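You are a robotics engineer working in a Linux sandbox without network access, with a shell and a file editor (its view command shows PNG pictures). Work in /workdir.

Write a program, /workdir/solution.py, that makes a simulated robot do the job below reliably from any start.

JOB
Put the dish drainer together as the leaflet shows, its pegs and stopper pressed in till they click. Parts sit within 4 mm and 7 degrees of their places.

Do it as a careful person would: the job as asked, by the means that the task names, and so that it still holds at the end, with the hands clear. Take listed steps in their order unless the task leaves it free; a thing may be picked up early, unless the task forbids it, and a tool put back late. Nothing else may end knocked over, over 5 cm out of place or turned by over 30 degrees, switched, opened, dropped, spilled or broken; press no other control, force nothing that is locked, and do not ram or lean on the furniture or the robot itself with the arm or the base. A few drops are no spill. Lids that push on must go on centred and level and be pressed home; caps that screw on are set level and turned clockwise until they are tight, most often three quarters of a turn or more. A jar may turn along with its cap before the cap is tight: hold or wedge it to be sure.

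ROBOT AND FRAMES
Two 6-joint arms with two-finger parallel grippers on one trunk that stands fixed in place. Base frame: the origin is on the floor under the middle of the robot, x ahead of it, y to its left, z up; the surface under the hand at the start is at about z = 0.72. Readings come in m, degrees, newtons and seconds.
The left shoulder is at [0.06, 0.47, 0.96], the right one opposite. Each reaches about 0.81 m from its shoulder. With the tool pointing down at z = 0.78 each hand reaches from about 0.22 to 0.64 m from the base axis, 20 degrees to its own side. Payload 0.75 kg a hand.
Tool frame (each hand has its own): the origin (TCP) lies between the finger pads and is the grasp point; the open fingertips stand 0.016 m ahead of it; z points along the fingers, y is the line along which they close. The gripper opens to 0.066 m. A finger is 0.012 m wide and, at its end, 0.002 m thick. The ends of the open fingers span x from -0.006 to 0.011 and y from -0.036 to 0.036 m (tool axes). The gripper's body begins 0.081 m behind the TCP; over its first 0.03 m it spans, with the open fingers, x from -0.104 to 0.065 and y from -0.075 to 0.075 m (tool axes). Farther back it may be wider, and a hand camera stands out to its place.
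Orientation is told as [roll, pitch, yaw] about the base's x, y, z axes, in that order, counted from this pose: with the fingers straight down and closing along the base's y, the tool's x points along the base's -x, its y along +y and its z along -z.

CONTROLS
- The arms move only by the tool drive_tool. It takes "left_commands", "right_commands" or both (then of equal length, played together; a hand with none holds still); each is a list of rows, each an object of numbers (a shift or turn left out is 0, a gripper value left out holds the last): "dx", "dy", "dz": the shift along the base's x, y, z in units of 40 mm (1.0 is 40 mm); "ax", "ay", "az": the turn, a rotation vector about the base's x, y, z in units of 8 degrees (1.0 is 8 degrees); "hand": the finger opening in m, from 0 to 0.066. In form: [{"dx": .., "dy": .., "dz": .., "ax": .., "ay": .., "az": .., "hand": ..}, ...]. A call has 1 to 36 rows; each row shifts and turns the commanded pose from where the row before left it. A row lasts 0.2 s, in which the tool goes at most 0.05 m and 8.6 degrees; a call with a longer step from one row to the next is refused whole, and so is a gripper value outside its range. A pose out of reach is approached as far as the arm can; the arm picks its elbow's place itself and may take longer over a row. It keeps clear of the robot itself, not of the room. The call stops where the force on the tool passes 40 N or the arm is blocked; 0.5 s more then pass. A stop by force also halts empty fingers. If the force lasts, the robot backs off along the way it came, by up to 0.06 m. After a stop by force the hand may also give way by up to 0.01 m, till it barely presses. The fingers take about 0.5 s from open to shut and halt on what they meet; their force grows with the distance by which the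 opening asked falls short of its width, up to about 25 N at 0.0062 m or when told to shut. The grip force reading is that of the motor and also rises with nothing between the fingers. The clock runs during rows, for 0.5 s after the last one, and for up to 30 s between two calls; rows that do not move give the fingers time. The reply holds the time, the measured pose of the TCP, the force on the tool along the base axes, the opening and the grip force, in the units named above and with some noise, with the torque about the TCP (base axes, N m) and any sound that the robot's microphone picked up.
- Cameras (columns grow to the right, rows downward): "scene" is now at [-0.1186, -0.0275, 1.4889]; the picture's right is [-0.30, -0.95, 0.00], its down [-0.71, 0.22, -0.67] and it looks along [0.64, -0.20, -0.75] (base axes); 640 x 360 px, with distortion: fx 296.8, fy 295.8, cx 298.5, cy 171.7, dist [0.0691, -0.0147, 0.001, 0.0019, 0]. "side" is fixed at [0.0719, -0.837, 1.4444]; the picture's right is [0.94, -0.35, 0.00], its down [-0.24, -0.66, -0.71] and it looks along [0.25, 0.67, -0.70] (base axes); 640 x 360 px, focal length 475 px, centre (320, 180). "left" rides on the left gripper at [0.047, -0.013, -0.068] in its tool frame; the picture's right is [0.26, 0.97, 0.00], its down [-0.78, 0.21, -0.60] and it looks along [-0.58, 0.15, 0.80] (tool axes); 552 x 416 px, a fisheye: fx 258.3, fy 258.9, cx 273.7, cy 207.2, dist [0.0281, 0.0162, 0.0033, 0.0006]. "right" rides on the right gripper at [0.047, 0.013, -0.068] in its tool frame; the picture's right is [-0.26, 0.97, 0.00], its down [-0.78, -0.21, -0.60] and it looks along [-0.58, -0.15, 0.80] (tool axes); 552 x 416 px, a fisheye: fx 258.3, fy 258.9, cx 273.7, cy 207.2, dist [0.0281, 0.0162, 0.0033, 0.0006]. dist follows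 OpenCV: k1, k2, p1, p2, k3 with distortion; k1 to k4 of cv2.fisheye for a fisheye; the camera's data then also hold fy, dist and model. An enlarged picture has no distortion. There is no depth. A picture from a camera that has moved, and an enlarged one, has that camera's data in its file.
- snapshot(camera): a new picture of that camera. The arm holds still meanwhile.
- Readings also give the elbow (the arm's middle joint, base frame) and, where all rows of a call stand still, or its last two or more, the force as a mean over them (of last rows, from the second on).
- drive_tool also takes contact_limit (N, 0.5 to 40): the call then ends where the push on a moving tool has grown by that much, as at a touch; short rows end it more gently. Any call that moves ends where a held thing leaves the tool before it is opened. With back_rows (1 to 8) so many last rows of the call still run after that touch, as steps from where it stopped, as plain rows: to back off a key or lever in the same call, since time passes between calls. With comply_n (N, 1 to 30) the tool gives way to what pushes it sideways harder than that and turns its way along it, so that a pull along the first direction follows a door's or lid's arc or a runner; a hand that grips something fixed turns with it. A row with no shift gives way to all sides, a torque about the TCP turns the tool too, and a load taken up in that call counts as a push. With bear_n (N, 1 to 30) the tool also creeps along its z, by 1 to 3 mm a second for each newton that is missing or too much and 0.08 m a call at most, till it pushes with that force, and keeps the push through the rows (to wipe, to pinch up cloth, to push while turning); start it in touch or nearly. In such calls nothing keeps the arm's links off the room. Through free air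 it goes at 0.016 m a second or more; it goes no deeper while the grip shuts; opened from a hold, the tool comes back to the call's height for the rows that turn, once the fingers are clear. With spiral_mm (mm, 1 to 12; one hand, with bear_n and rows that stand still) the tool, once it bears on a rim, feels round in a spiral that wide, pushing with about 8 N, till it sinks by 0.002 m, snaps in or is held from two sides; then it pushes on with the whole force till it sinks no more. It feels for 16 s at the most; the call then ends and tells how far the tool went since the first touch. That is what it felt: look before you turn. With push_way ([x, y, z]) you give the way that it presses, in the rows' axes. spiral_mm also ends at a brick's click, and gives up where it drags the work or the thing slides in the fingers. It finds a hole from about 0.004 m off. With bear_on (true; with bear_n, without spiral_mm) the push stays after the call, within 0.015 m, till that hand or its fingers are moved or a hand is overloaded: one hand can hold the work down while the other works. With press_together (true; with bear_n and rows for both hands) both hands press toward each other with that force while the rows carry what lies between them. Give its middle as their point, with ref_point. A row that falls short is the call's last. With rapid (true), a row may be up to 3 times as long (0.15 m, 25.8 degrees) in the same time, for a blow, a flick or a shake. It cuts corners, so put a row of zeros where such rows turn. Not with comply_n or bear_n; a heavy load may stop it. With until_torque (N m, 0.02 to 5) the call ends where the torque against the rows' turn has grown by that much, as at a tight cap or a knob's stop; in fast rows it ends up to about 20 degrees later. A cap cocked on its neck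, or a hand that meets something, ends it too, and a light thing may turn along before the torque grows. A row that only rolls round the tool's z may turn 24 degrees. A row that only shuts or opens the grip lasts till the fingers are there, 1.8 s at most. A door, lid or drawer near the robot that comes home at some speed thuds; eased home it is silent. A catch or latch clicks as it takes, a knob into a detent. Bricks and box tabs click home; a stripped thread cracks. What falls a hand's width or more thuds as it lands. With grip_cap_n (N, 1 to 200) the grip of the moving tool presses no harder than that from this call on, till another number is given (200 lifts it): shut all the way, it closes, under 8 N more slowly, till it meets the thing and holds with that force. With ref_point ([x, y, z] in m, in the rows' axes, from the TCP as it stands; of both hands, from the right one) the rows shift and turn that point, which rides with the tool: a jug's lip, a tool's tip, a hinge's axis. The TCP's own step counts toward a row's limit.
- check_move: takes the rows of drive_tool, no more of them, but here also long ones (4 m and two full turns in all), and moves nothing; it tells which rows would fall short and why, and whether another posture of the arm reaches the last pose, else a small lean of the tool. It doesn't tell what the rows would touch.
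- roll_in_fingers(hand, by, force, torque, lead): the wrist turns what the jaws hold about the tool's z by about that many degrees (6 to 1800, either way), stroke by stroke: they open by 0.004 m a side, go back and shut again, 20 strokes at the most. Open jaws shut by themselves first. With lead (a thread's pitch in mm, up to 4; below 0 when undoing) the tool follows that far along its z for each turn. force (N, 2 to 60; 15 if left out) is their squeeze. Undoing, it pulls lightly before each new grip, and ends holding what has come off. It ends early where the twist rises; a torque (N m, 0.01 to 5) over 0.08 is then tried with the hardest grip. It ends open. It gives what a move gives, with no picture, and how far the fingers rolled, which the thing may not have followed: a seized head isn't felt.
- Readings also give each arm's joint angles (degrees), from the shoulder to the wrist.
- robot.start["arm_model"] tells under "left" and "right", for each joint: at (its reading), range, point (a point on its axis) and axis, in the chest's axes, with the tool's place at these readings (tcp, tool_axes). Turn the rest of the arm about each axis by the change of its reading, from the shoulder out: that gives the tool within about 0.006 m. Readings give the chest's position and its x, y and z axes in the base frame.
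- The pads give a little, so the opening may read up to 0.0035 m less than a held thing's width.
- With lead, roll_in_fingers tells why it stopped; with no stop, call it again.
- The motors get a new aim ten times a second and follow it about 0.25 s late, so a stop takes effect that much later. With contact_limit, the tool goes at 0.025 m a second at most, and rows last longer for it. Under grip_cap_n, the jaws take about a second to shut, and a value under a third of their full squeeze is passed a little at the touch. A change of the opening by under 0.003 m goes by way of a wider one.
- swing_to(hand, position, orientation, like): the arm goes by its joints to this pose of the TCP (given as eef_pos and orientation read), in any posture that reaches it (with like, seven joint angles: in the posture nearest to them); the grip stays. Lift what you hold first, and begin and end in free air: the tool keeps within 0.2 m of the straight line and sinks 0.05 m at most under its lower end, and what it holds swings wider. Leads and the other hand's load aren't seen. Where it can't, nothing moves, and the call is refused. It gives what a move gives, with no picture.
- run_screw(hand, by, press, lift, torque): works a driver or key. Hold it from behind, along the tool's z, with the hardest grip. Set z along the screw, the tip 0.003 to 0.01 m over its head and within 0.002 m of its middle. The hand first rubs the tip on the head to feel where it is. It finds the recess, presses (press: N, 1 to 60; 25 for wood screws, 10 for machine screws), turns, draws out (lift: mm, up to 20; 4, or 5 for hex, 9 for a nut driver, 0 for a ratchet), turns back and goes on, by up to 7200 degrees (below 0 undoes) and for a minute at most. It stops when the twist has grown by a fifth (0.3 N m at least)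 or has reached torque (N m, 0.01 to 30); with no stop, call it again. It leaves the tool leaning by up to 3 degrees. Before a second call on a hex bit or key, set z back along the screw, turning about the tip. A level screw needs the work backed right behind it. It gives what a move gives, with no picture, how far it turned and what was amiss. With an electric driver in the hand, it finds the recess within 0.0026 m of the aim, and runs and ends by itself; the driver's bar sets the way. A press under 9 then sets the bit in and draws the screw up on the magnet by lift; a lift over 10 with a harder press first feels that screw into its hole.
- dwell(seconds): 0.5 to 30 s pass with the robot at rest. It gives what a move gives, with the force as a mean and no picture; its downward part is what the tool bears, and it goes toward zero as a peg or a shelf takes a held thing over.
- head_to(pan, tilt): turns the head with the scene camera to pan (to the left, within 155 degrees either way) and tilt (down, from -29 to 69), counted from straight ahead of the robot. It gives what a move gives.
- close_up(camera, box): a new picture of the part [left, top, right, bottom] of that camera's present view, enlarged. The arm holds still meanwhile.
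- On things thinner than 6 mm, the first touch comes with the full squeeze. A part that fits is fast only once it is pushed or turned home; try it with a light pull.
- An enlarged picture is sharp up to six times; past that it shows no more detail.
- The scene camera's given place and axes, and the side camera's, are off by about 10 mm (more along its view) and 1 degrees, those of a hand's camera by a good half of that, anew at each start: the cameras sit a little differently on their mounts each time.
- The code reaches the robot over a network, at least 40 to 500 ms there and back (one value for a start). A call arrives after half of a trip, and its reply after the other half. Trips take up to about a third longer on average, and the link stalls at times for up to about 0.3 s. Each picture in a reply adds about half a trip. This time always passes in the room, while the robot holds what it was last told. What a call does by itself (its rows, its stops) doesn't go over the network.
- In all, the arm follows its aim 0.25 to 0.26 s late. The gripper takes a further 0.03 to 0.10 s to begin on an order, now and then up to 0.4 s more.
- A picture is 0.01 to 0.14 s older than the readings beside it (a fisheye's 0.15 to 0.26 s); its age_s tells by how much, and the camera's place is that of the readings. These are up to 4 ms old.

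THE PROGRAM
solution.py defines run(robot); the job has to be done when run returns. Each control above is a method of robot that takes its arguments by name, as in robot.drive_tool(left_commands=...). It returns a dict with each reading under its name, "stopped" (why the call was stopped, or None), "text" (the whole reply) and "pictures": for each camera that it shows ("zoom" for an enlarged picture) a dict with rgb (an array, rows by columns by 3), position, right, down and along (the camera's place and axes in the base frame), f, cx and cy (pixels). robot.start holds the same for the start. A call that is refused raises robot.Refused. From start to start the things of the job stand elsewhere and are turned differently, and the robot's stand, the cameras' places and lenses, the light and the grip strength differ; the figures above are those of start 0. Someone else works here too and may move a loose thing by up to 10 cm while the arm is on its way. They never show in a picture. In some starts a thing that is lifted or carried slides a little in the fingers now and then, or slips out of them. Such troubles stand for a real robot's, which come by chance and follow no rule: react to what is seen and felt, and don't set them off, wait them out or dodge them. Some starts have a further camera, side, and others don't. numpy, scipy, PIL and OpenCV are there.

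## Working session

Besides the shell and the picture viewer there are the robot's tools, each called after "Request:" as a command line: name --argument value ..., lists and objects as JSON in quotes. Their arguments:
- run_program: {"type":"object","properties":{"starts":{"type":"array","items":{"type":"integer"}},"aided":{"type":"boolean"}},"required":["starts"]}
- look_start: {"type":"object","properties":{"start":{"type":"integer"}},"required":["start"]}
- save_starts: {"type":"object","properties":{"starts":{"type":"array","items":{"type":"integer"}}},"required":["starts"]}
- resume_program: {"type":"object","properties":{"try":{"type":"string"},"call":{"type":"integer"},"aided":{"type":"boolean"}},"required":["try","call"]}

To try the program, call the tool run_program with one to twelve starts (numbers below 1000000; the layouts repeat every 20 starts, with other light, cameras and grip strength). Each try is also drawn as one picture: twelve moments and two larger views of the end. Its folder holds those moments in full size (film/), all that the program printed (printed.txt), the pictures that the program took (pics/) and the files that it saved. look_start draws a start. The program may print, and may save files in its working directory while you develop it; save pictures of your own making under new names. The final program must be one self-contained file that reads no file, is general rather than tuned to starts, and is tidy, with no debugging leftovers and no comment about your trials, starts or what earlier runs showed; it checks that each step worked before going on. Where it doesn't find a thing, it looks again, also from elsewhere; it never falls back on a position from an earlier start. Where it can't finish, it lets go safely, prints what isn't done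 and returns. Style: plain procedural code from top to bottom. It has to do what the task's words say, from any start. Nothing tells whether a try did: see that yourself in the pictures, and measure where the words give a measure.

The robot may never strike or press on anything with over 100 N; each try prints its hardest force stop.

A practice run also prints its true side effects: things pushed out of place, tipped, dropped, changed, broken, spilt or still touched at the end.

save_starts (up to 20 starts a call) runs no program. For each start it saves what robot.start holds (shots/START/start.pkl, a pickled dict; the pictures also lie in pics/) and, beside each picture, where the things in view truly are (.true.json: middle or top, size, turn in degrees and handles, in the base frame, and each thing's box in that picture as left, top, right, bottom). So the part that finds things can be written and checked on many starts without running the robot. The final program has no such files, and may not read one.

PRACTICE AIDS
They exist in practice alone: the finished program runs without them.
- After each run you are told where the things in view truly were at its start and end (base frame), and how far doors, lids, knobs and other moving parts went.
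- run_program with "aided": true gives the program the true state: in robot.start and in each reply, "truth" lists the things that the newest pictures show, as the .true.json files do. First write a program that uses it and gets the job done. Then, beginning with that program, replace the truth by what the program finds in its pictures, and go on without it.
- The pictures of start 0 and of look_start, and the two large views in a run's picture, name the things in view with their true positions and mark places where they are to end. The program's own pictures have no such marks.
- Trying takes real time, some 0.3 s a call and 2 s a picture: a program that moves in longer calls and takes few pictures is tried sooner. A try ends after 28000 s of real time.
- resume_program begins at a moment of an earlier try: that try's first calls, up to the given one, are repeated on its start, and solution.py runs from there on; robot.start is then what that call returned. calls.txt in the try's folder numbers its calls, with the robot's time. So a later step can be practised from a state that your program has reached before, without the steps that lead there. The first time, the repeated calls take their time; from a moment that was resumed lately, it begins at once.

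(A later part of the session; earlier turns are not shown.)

```bash
cd /workdir && cat src/j_act.py
```

```text
# ---------------------------------------------------------------- handling the parts

DOUBTS = (2.5, 5), (6, 10), (12, 18)
COMFORTABLE_REACH, PULL = .56, 43 * MM


def see(name, cameras, helpers=(), points=None):
    """Looks at a part and at others that help to judge its place, with ever more doubt about any that is amiss.

    Tells whether the part is where it should be, or at least hidden."""
    pics = [take_picture(camera, corners(name, 25 * MM) if points is None else points) for camera in cameras]
    names = [*helpers, name]
    doubts = {n: list(DOUBTS if n in (name, 'tray') else DOUBTS[:1]) for n in names}
    while True:
        amiss = next((n for n, verdict in absorb(pics, names).items() if verdict == 'amiss'), None)
        if amiss is None:
            return True
        if doubts[amiss]:
            doubt_part(amiss, *doubts[amiss].pop(0))
            if PARTS[amiss]['seat']:
                doubt_part('tray', *DOUBTS[0])
        elif amiss == name:
            return False
        elif names == [amiss, name] and holder_of(name):
            forget('tray')
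            raise Trouble('the tray is not where it was')
        else:
            names.remove(amiss)


def see_loose(name, cameras, helpers=()):
    if not see(name, cameras, helpers):
        if not holder_of(name):
            refute(name)
        raise Trouble(f'the {name} is not where it was')


def is_holding(hand):
    arm = ARMS[hand]
    return arm['opening'] > .8 * MM and -5 * MM < arm['opening'] - arm['grip']['width'] < 3.5 * MM


def see_held(hand, cameras, helpers=(), points=None, slip=(.2, .5)):
    name = ARMS[hand]['holds']
    doubt_part(name, *slip)
    if not is_holding(hand) or not see(name, cameras, helpers, points):
        ARMS[hand]['unsure'] = True
        raise Trouble(f'the {name} has slipped in the {hand} hand')


def set_fingers(hand, opening):
    take_readings(STATE['robot'].drive_tool(**{hand + '_commands': [dict(hand=float(opening)), dict(dz=0), dict(dz=0)]}))


def peck(hand, goal, way, distance, step, gain=.35, beyond=0.0):
    """Goes to a pose from some distance along way, so that every joint takes up its play before the end.

    After a pause there, it can go on beyond it."""
    start = shifted(goal, way * distance)
    path = straight_line(hand, start, goal, step)
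    change = path[-1] - joints_for(hand, start)
    slack = np.where(change > 0, 1, -1) * np.maximum(.35 * DEG - abs(change), 0)
    first = joints_for(hand, start) - slack
    clear = joints_for(hand, shifted(tool_pose(hand), way * max(0, (start - tool_pose(hand))[:3, 3] @ way)))
    path = path - np.outer(np.clip(1 - np.arange(1, len(path) + 1) / (.5 * len(path)), 0, 1), slack)
    onward = straight_line(hand, goal, shifted(goal, -way * beyond), step) if beyond else ()
    follow(hand, np.vstack([(ARMS[hand]['q'] + clear) / 2, clear, first, first, path]), None, gain, onward)


def neighbours(name):
    """The two nearest parts that stand close to this one."""
    cloud = apply(place(name), SHAPES[kind_of(name)]['cloud'])
    gaps = [(clearance(SHAPES[kind_of(n)], apply(inv(place(n)), cloud), .1).min(), n)
            for n, part in PARTS.items() if n not in (name, 'tray') and part['known']]
    return [n for gap, n in sorted(gaps)[:2] if gap < .08]


def pick_up(hand, name, grip, spin):
    """Takes a part from where it stands, or from the other hand."""
    arm, giver = ARMS[hand], holder_of(name)

    def target():
        return place(name) @ spin @ grip['T']

    if not giver:
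        make_way(hand, [target(), backed(target(), BACK)])
    arm['failed'].append(joints_for(hand, target()))
    arm['grip'] = grip
    travel(hand, backed(target(), BACK), grip['opening'])
    see_loose(name, [hand, giver or 'scene'], [] if giver else neighbours(name))
    if hand_gap(hand, target(), grip['opening'], obstacles(hand, name)) < -2 * MM:
        raise Trouble(f'there is no room to take the {name} this way')
    glide(hand, backed(target(), 22 * MM))
    see_loose(name, [hand])
    for _ in range(4):
        peck(hand, target(), -target()[:3, 2], 20 * MM, 4 * MM, .5)
        see_loose(name, [hand])
        miss = difference(tool_pose(hand), target())
        if np.linalg.norm(miss[:3]) < 2 * MM and np.linalg.norm(miss[3:]) < 2.5 * DEG:
            break
    in_hand, rise = inv(tool_pose(hand)) @ place(name) @ spin, lift_height(name)
    set_fingers(hand, 0)
    if not is_holding(hand):
        doubt_part(name, *DOUBTS[1])
        raise Trouble(f'the {hand} hand has missed the {name}')
    if giver:
        set_fingers(giver, ARMS[giver]['grip']['opening'])
        ARMS[giver]['holds'] = None
    arm.update(holds=name, unsure=False)
    pads, square = apply(in_hand, grip['point']), turn_between(in_hand[:3, :3] @ grip['across'], EY)
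    believe(name, pose(pads * [1, 0, 1], square) @ pose(-pads) @ in_hand, np.zeros((6, 6)))
    doubt_part(name, 1, 2.5)
    if giver:
        glide(giver, backed(tool_pose(giver), BACK), 6 * MM)
    else:
        glide(hand, raised(tool_pose(hand), rise), 4 * MM)
    see_held(hand, [hand])
    arm['failed'].pop()
    STATE['snapped'] = False


def let_go(hand):
    arm = ARMS[hand]
    name, T = arm['holds'], place(arm['holds'])
    set_fingers(hand, arm['grip']['opening'])
    arm['holds'] = None
    believe(name, T, part_spread(kind_of(name), T, 1.2, 2))


def put_down(hand, T):
    """Sets the held part down at a free place."""
    name = ARMS[hand]['holds']
    make_way(hand, [T @ inv(VALUES[name]), raised(T, .08) @ inv(VALUES[name])])
    travel(hand, raised(T, 25 * MM) @ inv(VALUES[name]))
    doubt_part(name, .7, 1.5)
    see(name, [hand, 'scene'])
    glide(hand, raised(T, -2 * MM) @ inv(VALUES[name]), 2.5 * MM, gain=0)
    let_go(hand)
    glide(hand, backed(tool_pose(hand), BACK), 6 * MM)
    doubt_part(name, *DOUBTS[0])
    see_loose(name, [hand, 'scene'])


def held_grip(hand):
    return dict(ARMS[hand]['grip'], T=inv(VALUES[ARMS[hand]['holds']]), cost=0)


def set_aside(hand):
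    """Puts the held part down wherever that is easy, and lying if it could not stand."""
    name = ARMS[hand]['holds']
    kind, cloud = kind_of(name), obstacles(*HANDS, name)
    spare = station(hand, [held_grip(hand)], spare_poses(kind, RESTS[kind], cloud), 25 * MM, cloud)
    spare['cost'] += 10 * (spare['poses'][:, 2, 2] > .95) * (kind in HOLDERS)
    cost, k = best_pose(spare, 0)
    if cost == np.inf:
        raise Trouble(f'there is no room to put the {name} down')
    put_down(hand, spare['poses'][k])


def hand_over(giver, relay):
    name, taker = ARMS[giver]['holds'], OTHER[giver]
    tool = relay['pose'] @ inv(VALUES[name])
    make_way(giver, [tool])
    travel(giver, tool)
    see_held(giver, [giver, 'scene'], slip=(.7, 1.5))
    pick_up(taker, name, relay['grip'], relay['spin'])


def misfit(name, seat):
    """How far each foot of a part is from where it would be in the seat."""
    kind, T = seat[0], place(name)
    return apply(T, FEET[kind]) - apply(nearest_alike(kind, seat_pose(seat), T), FEET[kind])


def sits_well(name, seat):
    return (np.linalg.norm(misfit(name, seat), axis=1).max() < 3.2 * MM
            and angle(place(name)[:3, 2], seat_pose(seat)[:3, 2]) < 5.5 * DEG)


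def tool_over(name, seat, height):
    """The pose of the tool that has the held part this high over its place in the seat."""
    return raised(nearest_alike(seat[0], seat_pose(seat), place(name)), height) @ inv(VALUES[name])


def push(hand, goal, force):
    """Goes to a pose nearby, and bears straight down with about this force if it is held up."""
    start, q = ARMS[hand]['q'], joints_for(hand, goal)
    step = q - start - jacobian(hand, q)[2] * force / STIFFNESS
    way = np.sign(step) * (abs(step) > .1 * DEG)
    rows = 4 + int(np.linalg.norm(difference(goal, tool_pose(hand))[:3]) / (2.5 * MM))
    send(hand, [start + step * min(1, k / rows) + lead(hand, q, way) for k in range(1, rows + 3)])


def press_home(hand, name, seat):
    """Takes a part that has found its way in down to the bottom, pressing harder only where it sticks."""
    clicks, force, step = seat[0] in ROUND, 1.0, 4 * MM
    while force < (18 if clicks else 7) and not (clicks and STATE['snapped']):
        height = misfit(name, seat)[:, 2].mean()
        push(hand, tool_over(name, seat, max(height - step, -1.5 * MM)), force)
        sunk = height - misfit(name, seat)[:, 2].mean()
        if height - sunk < 1.5 * MM and force > 2 and not clicks:
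            break
        if sunk < 1.5 * MM or height - sunk < 1.5 * MM:
            force += 2
        step = np.clip(2 * sunk, 2.5 * MM, 5 * MM if clicks else 16 * MM)
    send(hand, [ARMS[hand]['q'] + lead(hand, ARMS[hand]['q'], 0)] * 2)
    doubt_part('tray', .3, .5)


def draw_tray_nearer(hand, name):
    """Slides a tray that stands too far off along the board, by the rail that has just gone in."""
    start, way = tool_pose(hand), -EX * (PULL + VALUES['tray'][0, 3])
    glide(hand, shifted(start, way), 2 * MM, gain=0)
    VALUES['tray'] = shifted(VALUES['tray'], (tool_pose(hand) - start)[:3, 3] * [1, 1, 0])
    doubt_part('tray', 4, 6)


def landmarks(seat):
    """What a seat is judged by: the parts that bear it, or else the tray and the far rail."""
    return bearers(seat) if seat[0] == 'hoop' else ['tray', *(bearers(seat) or filter(None, [part_in(('rail', 1))]))]


def insert(hand, name, seat, goal):
    """Brings the held part to its seat, finds the way in under the cameras' eyes, and presses it home.

    The way down is rehearsed above the seat, till the arm has learnt to end where it should."""
    kind, arm, depth = seat[0], ARMS[hand], DEPTHS[seat[0]]
    hover, pause = raised(goal, depth + HOVER) @ inv(VALUES[name]), depth + 4 * MM

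    def round_feet(size):
        return np.vstack([box(p, size) for p in apply(raised(seat_pose(seat), pause), FEET[kind])])

    def have_a_look(*slip):
        see_held(hand, cameras, landmarks(seat), np.vstack([corners(name, 8 * MM), round_feet((.06, .06, .03))]), *slip)

    def rehearse():
        peck(hand, tool_over(name, seat, pause), EZ, 8 * MM, 2 * MM, .6)
        return np.linalg.norm((misfit(name, seat) - EZ * pause) * [1, 1, .6], axis=1).max() < 1.2 * MM

    def is_in():
        return misfit(name, seat)[:, 2].max() < depth - 2 * MM

    cameras = [hand, 'scene'] + [OTHER[hand]] * watch(OTHER[hand], round_feet((.02, .02, .004)), hover)
    arm['failed'].append(joints_for(hand, hover))
    travel(hand, hover)
    have_a_look((.7, 1.5))
    for attempt in range(6):
        exact = rehearse()
        have_a_look((.4, 2) if attempt else (.2, .5))
        for _ in range(3):
            exact = exact or rehearse()
        peck(hand, tool_over(name, seat, pause), EZ, 8 * MM, 2 * MM, 0, 7.7 * MM)
        if is_in():
            have_a_look()
        if is_in():
            break
    else:
        raise Trouble(f'the {name} does not find its way in')
    for _ in range(2):
        press_home(hand, name, seat)
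        have_a_look((1, 1.5))
        if STATE['snapped'] or kind not in ROUND and misfit(name, seat)[:, 2].max() < 2 * MM:
            break
    if seat == ('rail', 0) and -VALUES['robot'][0, 3] > COMFORTABLE_REACH and sits_well(name, seat):
        draw_tray_nearer(hand, name)
        have_a_look((1, 1.5))
    leave_in_seat(hand, name, seat, cameras)
    arm['failed'].pop()


def leave_in_seat(hand, name, seat, cameras):
    """Lets go of a part, and notes it as seated if it has clicked or is seen to sit well."""
    def note_seated(T):
        PARTS[name]['seat'] = seat
        believe(name, inv(VALUES['tray']) @ T, part_spread(seat[0], T, .4, .6))

    let_go(hand)
    if seat[0] in ROUND and STATE['snapped']:
        note_seated(seat_pose(seat))
    glide(hand, backed(tool_pose(hand), BACK), 6 * MM)
    if not PARTS[name]['seat']:
        see_loose(name, cameras, landmarks(seat))
        if not sits_well(name, seat) or seat[0] in ROUND and misfit(name, seat)[0, 2] > .8 * MM:
            raise Trouble(f'the {name} does not sit well')
        note_seated(place(name))
```

```bash
cd /workdir && cat src/h_plan.py src/i_choose.py
```

```text
# ---------------------------------------------------------------- ways to hold the parts

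def grips(point, across, approach, depth, width, gap, cost, skew=(0, 0, 0)):
    """The two grips, with the hand either way round, whose pads meet point at depth along the tool's z.

    Where room is short the hand comes askew by some degrees; the pads then turn the part square."""
    rows = []
    for y in (unit(across), -unit(across)):
        R = rot(np.multiply(skew, DEG)) @ np.c_[np.cross(y, approach), y, approach]
        T = pose(np.array(point) * MM - R @ [1 * MM, 0, depth * MM], R)
        rows.append(dict(T=T, point=np.array(point) * MM, across=y, width=width * MM,
                         opening=min((width + 2 * gap) * MM, WIDE), cost=cost + np.square(skew).sum() / 50))
    return rows


def leaning(axis, tilt):
    return rot(np.multiply(axis, tilt * DEG)) @ -EZ


def round_grips(places, tilts, roll=0):
    return [grip for height, width, depth, cost in places for tilt in tilts
            for grip in grips((0, 0, height), EY, leaning(EY, tilt), depth, width, 7,
                              cost + (min(tilt, 90) / 45) ** 2, EX * roll)]


def all_grips(kind):
    rows = []
    if kind == 'stopper':
        for roll in (0, 8, -8):
            rows += round_grips([(19, 14.8, 9, 0), (24, 15, 12, 1)], range(0, 43, 6), roll)
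            rows += round_grips([(21, 15, 11, .5), (22, 15, 13, 1)], range(48, 97, 8), roll)
        rows += round_grips([(8, 30.5, 12, 0)], (90, 110, 130, 150, 180))
    if kind == 'peg':
        rows = round_grips([(112, 13.9, 4, 0)], (0, 15, 30, 40, 50, 60, 75, 90))
        rows += round_grips([(z, 11.6, 4, .6) for z in (92, 72)], (40, 50, 60, 75, 90))
        rows += round_grips([(z, 11.6, 13, .8) for z in (50, 25)], (60, 90, 120))
    if kind == 'rail':
        for y in range(0, 91, 15):
            for tilt in range(-60, 61, 10):
                cost = (y / 45) ** 2 + (tilt / 40) ** 2
                for roll in (0, 10, -10):
                    rows += grips((0, y, 12.5 + abs(tilt) / 14), EX, leaning(EX, tilt), 16, 24, 8, cost, EY * roll)
                rows += grips((abs(tilt) / 14, y, 12), EZ, rot(EZ * tilt * DEG) @ -EX, 16, 24, 8, cost + 1)
    if kind == 'hoop':
        for roll in range(0, 61, 10):
            for pitch in range(-60, 61, 10):
                approach = rot(EX * roll * DEG) @ leaning(EY, pitch)
                for x in (-12, 0, 12):
                    rows += grips((x, 0, 95), np.cross(approach, EX), approach, 7, 5, 8,
                                  (roll / 35) ** 2 + (pitch / 35) ** 2 + (x / 20) ** 2)
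    if kind == 'cup':
        for tilt in range(-60, 61, 10):
            cost = (tilt / 40) ** 2
            for x in (0, 15, 30):
                rows += grips((x, 0, 76), EY, leaning(EY, tilt), 16, 56, 5, cost + (x / 30) ** 2)
            for x in (-25, 25):
                rows += grips((x, 26.5, 80), EY, leaning(EY, tilt), 16, 3, 7, cost + 1.5)
            rows += grips((48.5, 0, 82), EX, leaning(EX, tilt), 16, 3, 7, cost + 2.5)
    if kind == 'divider':
        for tilt in range(-70, 71, 10):
            for y in (0, 12):
                rows += grips((0, y, 98 + abs(tilt) / 20), EX, leaning(EX, tilt), 16, 2.7, 8,
                              (tilt / 40) ** 2 + (y / 25) ** 2)
            rows += grips((0, 0, 88), EY, leaning(EY, tilt), 14, 49, 7, (tilt / 40) ** 2 + 2.5)
    return [g for g in rows if clearance(PALMS['left'], apply(inv(g['T']), SHAPES[kind]['cloud'])).min() > 4 * MM]


GRIPS = {kind: all_grips(kind) for kind in SHAPES if kind != 'tray'}
BACK = 45 * MM


def alike(kind, T):
    """The poses in which a part looks the same as at T."""
    n = 24 if kind in ROUND else 2
    return np.array([T @ turned(EZ * 2 * np.pi * k / n) for k in range(n)])


def backed(T, distance):
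    return T @ pose(-EZ * distance)


def raised(T, height):
    return pose(EZ * height) @ T


# ---------------------------------------------------------------- keeping clear of things

def cloud_of(bodies):
    return np.vstack([apply(T, body['cloud']) for body, T in bodies])


def obstacles(*left_out):
    """Points on all bodies but the large flat ones and those whose names begin with the given words."""
    bodies = world()[1]
    return cloud_of(b for name, b in bodies.items() if not f'{name} '.startswith(tuple(f'{w} ' for w in ('board', *left_out))))


def gap_between(bodies, cloud, far=.03):
    """The least distance from these bodies to a cloud of points, the table, the board and the leaflet."""
    gap = far
    for body, T in bodies:
        near = cloud[((cloud - apply(T, body['middle'])) ** 2).sum(1) < (body['radius'] + far) ** 2]
        if len(near):
            gap = min(gap, clearance(body, apply(inv(T), near), far).min())
    corners = np.vstack([apply(T, body['points'][::len(body['points']) // 40 + 1]) for body, T in bodies])
    return min(gap, ground_gap(corners, far))


def hand_gap(hand, tool, opening, cloud):
    """How much room a hand has at a pose; its body needs more than its fingers."""
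    *fingers, palm = hand_bodies(hand, tool, opening).values()
    gap = gap_between([palm], cloud) - 4 * MM
    return gap if gap < 0 else min(gap, gap_between(fingers, cloud))


def strain(hand, tools):
    """A cost that grows near the joints' limits and near poses that have failed, and is endless beyond the limits."""
    q = joints_for(hand, tools)
    room = np.minimum(q - LOWEST, HIGHEST - q) / (np.array([20, 15, 22, 50, 20, 25]) * DEG)
    cost = 2 * (np.clip(1 - room, 0, 1) ** 2).sum(-1) + .03 * q[..., 5] ** 2
    for failed in ARMS[hand]['failed']:
        cost += 2 * np.exp(-(((q - failed) / (np.array([3, 3, 5, 20, 15, 20]) * DEG)) ** 2).sum(-1))
    return np.where(room.min(-1) < 0, np.inf, cost)


def station(hand, held, poses, rise, cloud, margin=0.0):
    """A place where a part is taken or left: the cost of each grip in each of its poses there."""
    tools = np.asarray(poses)[None] @ np.array([g['T'] for g in held])[:, None]
    cost = strain(hand, tools) + .3 * (strain(hand, raised(tools, rise)) + strain(hand, backed(tools, BACK)))
    cost[(tools[..., 2, :3] @ PALMS[hand]['points'].T).min(-1) + tools[..., 2, 3] < TABLE + 5 * MM] = np.inf
    return dict(hand=hand, grips=held, poses=poses, tools=tools, cost=cost, rise=rise, cloud=cloud, margin=margin, checked={})


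def crowding(stop, g, k):
    """A cost that grows as the hand has less room at a station, and on its way in and out."""
    tool, grip = stop['tools'][g, k], stop['grips'][g]
    if (g, k) not in stop['checked']:
        gap = np.inf
        for T in (tool, backed(tool, BACK / 2), backed(tool, BACK), raised(tool, stop['rise'])):
            if gap > .5 * MM:
                gap = min(gap, hand_gap(stop['hand'], T, grip['opening'], stop['cloud']) - stop['margin'])
        stop['checked'][g, k] = max(0, 6 * MM / gap - 1) * .7 if gap > .5 * MM else np.inf
    return stop['checked'][g, k]


def best_pose(stop, g):
    """The cost and the index of the best pose for one grip at a station."""
    best = np.inf, 0
    for k in np.argsort(stop['cost'][g]):
        if stop['cost'][g, k] >= best[0]:
            break
        best = min(best, (stop['cost'][g, k] + crowding(stop, g, k), k))
    return best


def best_grips(stations, most=1, limit=30.0):
    """The cheapest grips that work at all these stations, as (cost, index)."""
    own = np.array([g['cost'] for g in stations[0]['grips']])
    bound = own + sum(s['cost'].min(1) for s in stations)
    found = []
    for g in np.argsort(bound):
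        if bound[g] >= (found[most - 1][0] if len(found) >= most else limit):
            break
        cost = own[g]
        for s in stations:
            cost += best_pose(s, g)[0] if cost < limit else 0
        if cost < limit:
            found = sorted(found + [(cost, g)])
    return found[:most]


def moving_bodies(hand, q, opening):
    tool, forearm = arm_poses(hand, q)
    bodies = [*hand_bodies(hand, tool, opening).values(), (FOREARM, forearm)]
    name = ARMS[hand]['holds']
    return bodies + ([(SHAPES[PARTS[name]['kind']], tool @ VALUES[name])] if name else [])


def find_path(hand, goal, opening):
    """Joint angles by way of which the arm gets to goal without touching anything."""
    start, cloud = ARMS[hand]['q'], obstacles(hand, ARMS[hand]['holds'])
    ends = [(tool_pose(hand, q)[:3, 3], gap_between(moving_bodies(hand, q, opening), cloud)) for q in (start, goal)]

    def is_free(a, b, room=1.0):
        n = int(abs((b - a) * [3, 3, 2, 1, 1.3, .7]).max() / (4 * DEG)) + 2
        for t in RNG.permutation(n) + 1:
            bodies = moving_bodies(hand, a + (b - a) * t / n, opening)
            leeway = [gap - 1.5 * MM + .12 * room ** 2 * np.linalg.norm(bodies[2][1][:3, 3] - p) for p, gap in ends]
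            need = min(22 * MM * room, *leeway)
            if gap_between(bodies, cloud) < need:
                return False
        return True

    def lifted(q, height):
        """Straight up, or else by the shoulder and the elbow."""
        straight = joints_for(hand, raised(tool_pose(hand, q), height))
        fits = ((straight > LOWEST) & (straight < HIGHEST)).all() and abs(straight - q).max() < 1
        return straight if fits else q + height * np.array([0, -2.6, 1.2, 0, .6, 0])

    routes = [[]] + [[lifted((start + goal) / 2, h)] for h in (.04, .08)]
    routes += [[lifted(start, a), lifted(goal, b)] for a, b in
               sorted(((a, b) for a in (0, .04, .08, .13, .19) for b in (0, .04, .08, .13, .19)), key=sum)[1:]]
    for vias in routes:
        points = [start, *(np.clip(q, LOWEST, HIGHEST) for q in vias), goal]
        if all(is_free(a, b) for a, b in zip(points, points[1:])):
            return points

    # Else ways grow at random from both ends, mostly upward, till two of them can be joined.
    ways = [[start]], [[goal]]
    for k in range(1200):
        own, room = ways[k % 2], max(.55, 1 - k / 600)
        way = own[int(len(own) * RNG.uniform() ** 2)]
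        q = np.clip(way[-1] + RNG.normal([0, -10, 6, 0, 0, 0], 15) * RNG.uniform(.2, 1.5) * DEG, LOWEST, HIGHEST)
        if is_free(way[-1], q, room):
            own.append(way + [q])
            other = min(ways[1 - k % 2], key=lambda w: abs(w[-1] - q).max() + RNG.uniform(0, .5))
            if is_free(q, other[-1], room):
                return (own[-1] + other[::-1])[::-1 if k % 2 else 1]
    raise Trouble(f'no free way for the {hand} arm')


def travel(hand, goal, opening=None):
    """Takes the tool to a pose, round whatever is in the way."""
    points = find_path(hand, joints_for(hand, goal), min(opening or WIDE, ARMS[hand]['opening']))
    pace = .8 if ARMS[hand]['holds'] else 1.2
    legs = [joint_line(hand, a, b, pace) for a, b in zip(points, points[1:]) if abs(a - b).max() > 1e-4]
    follow(hand, np.vstack(legs or points), opening)


def straight_line(hand, start, goal, step):
    d = difference(goal, start)
    n = int(max(np.linalg.norm(d[:3]), np.linalg.norm(d[3:]) * .12) / step) + 1
    path = np.array([joints_for(hand, nudged(start, d * (k + 1) / n)) for k in range(n)])
    if (path[:, 2] < KINK + 3 * DEG).any() or abs(np.diff(np.vstack([joints_for(hand, start), path]), axis=0)).max() > .4:
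        raise Trouble(f'the {hand} arm cannot reach there')
    return path


def glide(hand, goal, step=8 * MM, **options):
    """Takes the tool to a pose in a straight line."""
    return follow(hand, straight_line(hand, tool_pose(hand), goal, step), **options)


def rest_pose(hand):
    return VALUES['robot'] @ pose([.33, .6 * SIDE[hand], 1.05], DOWN)


def park(hand):
    if np.linalg.norm(difference(tool_pose(hand), rest_pose(hand))[:3]) > .04:
        travel(hand, rest_pose(hand), None if ARMS[hand]['holds'] else WIDE)


def busy_space(hand, tools):
    """Points on an arm at the poses that it is about to take."""
    return cloud_of(body for T in tools for body in moving_bodies(hand, joints_for(hand, T), WIDE))


def make_way(hand, tools):
    """Parks the other arm if it is near these poses of this one."""
    other = OTHER[hand]
    bodies, cloud = moving_bodies(other, ARMS[other]['q'], WIDE), busy_space(hand, tools)
    if min(clearance(body, apply(inv(T), cloud), .08).min() for body, T in bodies) < .07:
        park(other)


def watch(hand, points, tool):
    """Puts this hand's camera where it sees the points from the side, while the other hand works at tool."""
    other, middle = OTHER[hand], points.mean(0)
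    busy, cloud = busy_space(other, [tool, raised(tool, .05), tool_pose(other)]), obstacles(*HANDS, ARMS[other]['holds'])
    screens = [b for name, b in world()[1].items() if name.split()[0] not in HANDS and name != ARMS[other]['holds']]
    screens += moving_bodies(other, joints_for(other, tool), ARMS[other]['opening'])[:4]
    head = world()[0]['scene'][:3, 3]
    tools = [tool_pose(hand)]
    for heading in np.arange(0, 360, 15) * DEG:
        for slope in np.array([30, 42, 55]) * DEG:
            for roll in np.arange(4) * 90 * DEG:
                R = about(2, heading) @ about(1, np.pi / 2 + slope) @ about(2, roll)
                tools += [pose(middle - R[:, 2] * d, R) @ inv(VALUES[hand + ' camera']) for d in (.27, .34, .42)]
    tools = np.array(tools)
    cameras = tools @ VALUES[hand + ' camera']
    sight = middle - cameras[:, :3, 3]
    cost = (strain(hand, tools) + 4 * (unit(sight) @ unit(middle - head)) ** 2 + 4 * np.linalg.norm(sight, axis=1)
            + 30 * (1 - (unit(sight) * cameras[:, :3, 2]).sum(1)) ** 1.5 + 1.0 * (np.arange(len(tools)) > 0))
    best = np.inf, None
    for k in np.argsort(cost):
        if cost[k] >= best[0]:
            break
        bodies = moving_bodies(hand, joints_for(hand, tools[k]), WIDE)
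        if gap_between(bodies, cloud) < .028 or min(clearance(b, apply(inv(T), busy), .08).min() for b, T in bodies) < .07:
            continue
        hidden = sum(blocked(b, apply(inv(T), cameras[k, :3, 3]), apply(inv(T), points), .98, MM)
                     for b, T in screens + bodies[:2])
        best = min(best, (cost[k] + 5 * (hidden > 0).mean(), k))
    if best[1] is None:
        park(hand)
    elif best[1]:
        travel(hand, tools[best[1]], WIDE)
    return best[1] is not None


# ---------------------------------------------------------------- what goes where, and by which hand

# The seats in the leaflet's order, each as a kind of part and a number.
SEATS = ([('stopper', 0), ('rail', 0), ('rail', 1)] + [('hoop', i) for i in range(6)]
         + [('peg', 1), ('peg', 2), ('peg', 0), ('cup', 0), ('divider', 0)])

# How far each kind of part goes down from its first touch, and the points of it that have to find their way in.
DEPTHS = dict(stopper=7 * MM, rail=8.5 * MM, hoop=24 * MM, peg=20 * MM, cup=14 * MM, divider=92 * MM)
FEET = dict(stopper=[[0, 0, 0]], rail=[[0, .11, 0], [0, -.11, 0]], hoop=[[.05, 0, 0], [-.05, 0, 0]], peg=[[0, 0, 0]],
            cup=[[.05, 0, 0], [-.05, 0, 0]], divider=[[0, .024, 0], [0, -.024, 0]])
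HOVER = 15 * MM
RELAY_COST = 5.0


def part_in(seat):
    return next((name for name, part in PARTS.items() if part['seat'] == seat), None)


def nearest_alike(kind, goal, T):
    """That pose of a part at its goal which is turned most nearly as T is."""
    if kind in ROUND:
        return pose(goal[:3, 3], turn_between(T[:3, 2], goal[:3, 2]) @ T[:3, :3])
    return max(alike(kind, goal), key=lambda U: U[:3, 0] @ T[:3, 0])


def bearers(seat):
    """The parts in which this seat is."""
    return [part_in(s) for s in dict(hoop=[('rail', 0), ('rail', 1)], divider=[('cup', 0)]).get(seat[0], [])]


def seat_pose(seat):
    kind, i = seat
    below = [nearest_alike(kind_of(name), place(name), np.eye(4)) for name in bearers(seat)]
    if kind == 'hoop':
        near, far = (apply(T, [0, HOLES[i], DEPTHS[kind]]) for T in below)
        return pose((near + far) / 2 - EZ * DEPTHS[kind], turn_between(EX, (far - near) * [1, 1, 0]))
    if kind == 'divider':
        return below[0] @ pose(EZ * 3 * MM)
    spots = dict(stopper=[DRAIN], rail=CHANNELS, peg=SOCKETS, cup=[RECESS])[kind]
    return VALUES['tray'] @ pose([*spots[i], 6.3 * MM if kind == 'stopper' else FLOOR])


def lift_height(name):
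    """How far a part must rise to be free of what it stands on or in."""
    body, cloud = SHAPES[kind_of(name)], obstacles(*HANDS, name)
    heights = np.array([25, 32, 45, 60, 80, 105]) * MM
    return next((h for h in heights if gap_between([(body, raised(place(name), h))], cloud) > 7 * MM), heights[1])


def seat_station(hand, held, name, seat):
    return station(hand, held, alike(seat[0], seat_pose(seat)), DEPTHS[seat[0]] + HOVER, obstacles(*HANDS, name))


def meeting_poses(kind):
    """Poses of a part, turned every way, in the air between the arms."""
    middles, turns = RNG.uniform([.3, -.06, .94], [.42, .06, 1], (600, 3)), Rotation.from_quat(RNG.normal(size=(600, 4)))
    return np.array([VALUES['robot'] @ pose(p, R) @ pose(-SHAPES[kind]['middle']) for p, R in zip(middles, turns.as_matrix())])


def spare_poses(kind, tilts, cloud):
    """Poses in which a part can rest at one of these tilts on a free piece of the board, or of the table beside it."""
    body, poses = SHAPES[kind], []
    rests = [resting_poses(kind, tilt, .3 * body['radius']) for tilt in tilts]
    for k, spot in enumerate(RNG.uniform([-.2, -.5, 0], [.05, .5, 0], (1000, 3))):
        rest = rests[k % len(rests)]
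        T = shifted(rest[RNG.integers(len(rest))], spot)
        points, near = apply(T, body['cloud']), cloud[np.linalg.norm(cloud - spot, axis=1) < body['radius'] + .06]
        beyond = clearance(BOARD, points * [1, 1, 0])
        if ((beyond.max() < 1e-6 or beyond.min() > .025) and not over_tray(points)
                and clearance(body, apply(inv(T), near)).min(initial=1) > .02):
            poses.extend(alike(kind, raised(T, MM + TABLE * (beyond.min() > .025))))
    return np.array(poses)


def best_relay(giver, firsts, name, seat, in_air):
    """The cheapest way from one of these (cost, grip) to a grip that suits the seat.

    The part goes from hand to hand, or is put down. Put down anywhere, it is at least a step on."""
    kind, cloud = seat[0], obstacles(*HANDS, name)
    poses = meeting_poses(kind) if in_air else spare_poses(kind, RESTS[kind][kind in HOLDERS:], cloud)
    rise, margin = (0, 8 * MM) if in_air else (25 * MM, 0)
    giving = station(giver, [grip for _, grip in firsts], poses, rise, cloud, 2 * margin)
    goals = [seat_station(hand, GRIPS[kind], name, seat) for hand in ([OTHER[giver]] if in_air else HANDS)]
    costs = giving['cost'] + [[cost] for cost, _ in firsts]
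    order = np.argsort(costs + RNG.uniform(0, 3, costs.shape)).T[:1500 // len(firsts)]
    free = ((i, k) for row in order for i, k in enumerate(row) if costs[i, k] < 25 and crowding(giving, i, k) < 9)
    best = dict(cost=np.inf)
    for i, k in islice(free, 150):
        cost, first, tool = RELAY_COST + costs[i, k] + crowding(giving, i, k), firsts[i][1], giving['tools'][i, k]
        relay = dict(cost=cost + 40, first=first, pose=poses[k], in_air=in_air)
        if relay['cost'] < best['cost'] and not in_air:
            best = relay
        hands = [body for d in (0, BACK) for body in hand_bodies(giver, backed(tool, d), first['opening']).values()]
        for goal in goals if cost < best['cost'] else []:
            taking = station(goal['hand'], GRIPS[kind], alike(kind, poses[k]), rise,
                             np.vstack([cloud, cloud_of(hands)]) if in_air else cloud, margin)
            if in_air:
                apart = np.linalg.norm(taking['tools'][..., :3, 3] - tool[:3, 3], axis=-1)
                taking['cost'][(taking['tools'][..., :3, 2] @ tool[:3, 2] > .4) | (apart < 25 * MM)] = np.inf
            for onward, g in best_grips([taking, goal], 1, min(30, best['cost'] - cost)):
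                best = dict(relay, cost=cost + onward, grip=GRIPS[kind][g], spin=spin_of(taking, g))
    return best


def spin_of(stop, g):
    """The turn of a part, into a pose that looks the same, for which a grip is best at a station."""
    return inv(stop['poses'][0]) @ stop['poses'][best_pose(stop, g)[1]]


def choose_relay(giver, firsts, name, seat):
    """Slim parts go from hand to hand and the others are put down, unless that doesn't serve."""
    slim = seat[0] in HOLDERS
    best = best_relay(giver, firsts, name, seat, slim)
    if best['cost'] > 25:
        best = min(best, best_relay(giver, firsts, name, seat, not slim), key=lambda relay: relay['cost'])
    return best


def choose_pickup(seat):
    """The hand, part, grip and turn of the part with which to begin filling a seat."""
    kind, best = seat[0], (np.inf,)
    sources = [(name, station(hand, GRIPS[kind], alike(kind, place(name)), lift_height(name), obstacles(*HANDS, name)))
               for name in loose_parts(kind) for hand in HANDS]
    for name, source in sources:
        for cost, g in best_grips([source, seat_station(source['hand'], GRIPS[kind], name, seat)], 1, min(best[0], 30)):
            best = cost, name, source, g
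    starts = [(best_grips([source], 40)[::2], name, source) for name, source in sources] if best[0] > RELAY_COST + 3 else []
    for n, (found, name, source) in enumerate(sorted((row for row in starts if row[0]), key=lambda row: row[0][0])):
        if n == 0 or best[0] > 25:
            relay = choose_relay(source['hand'], [(c, GRIPS[kind][g]) for c, g in found], name, seat)
            if relay['cost'] < best[0]:
                best = relay['cost'], name, source, next(g for _, g in found if GRIPS[kind][g] is relay['first'])
    if len(best) == 1:
        for name in loose_parts(kind):
            refute(name)
        raise Trouble(f'no hand can take a {kind}')
    STATE['cost'], name, source, g = best
    return source['hand'], name, GRIPS[kind][g], spin_of(source, g)
```

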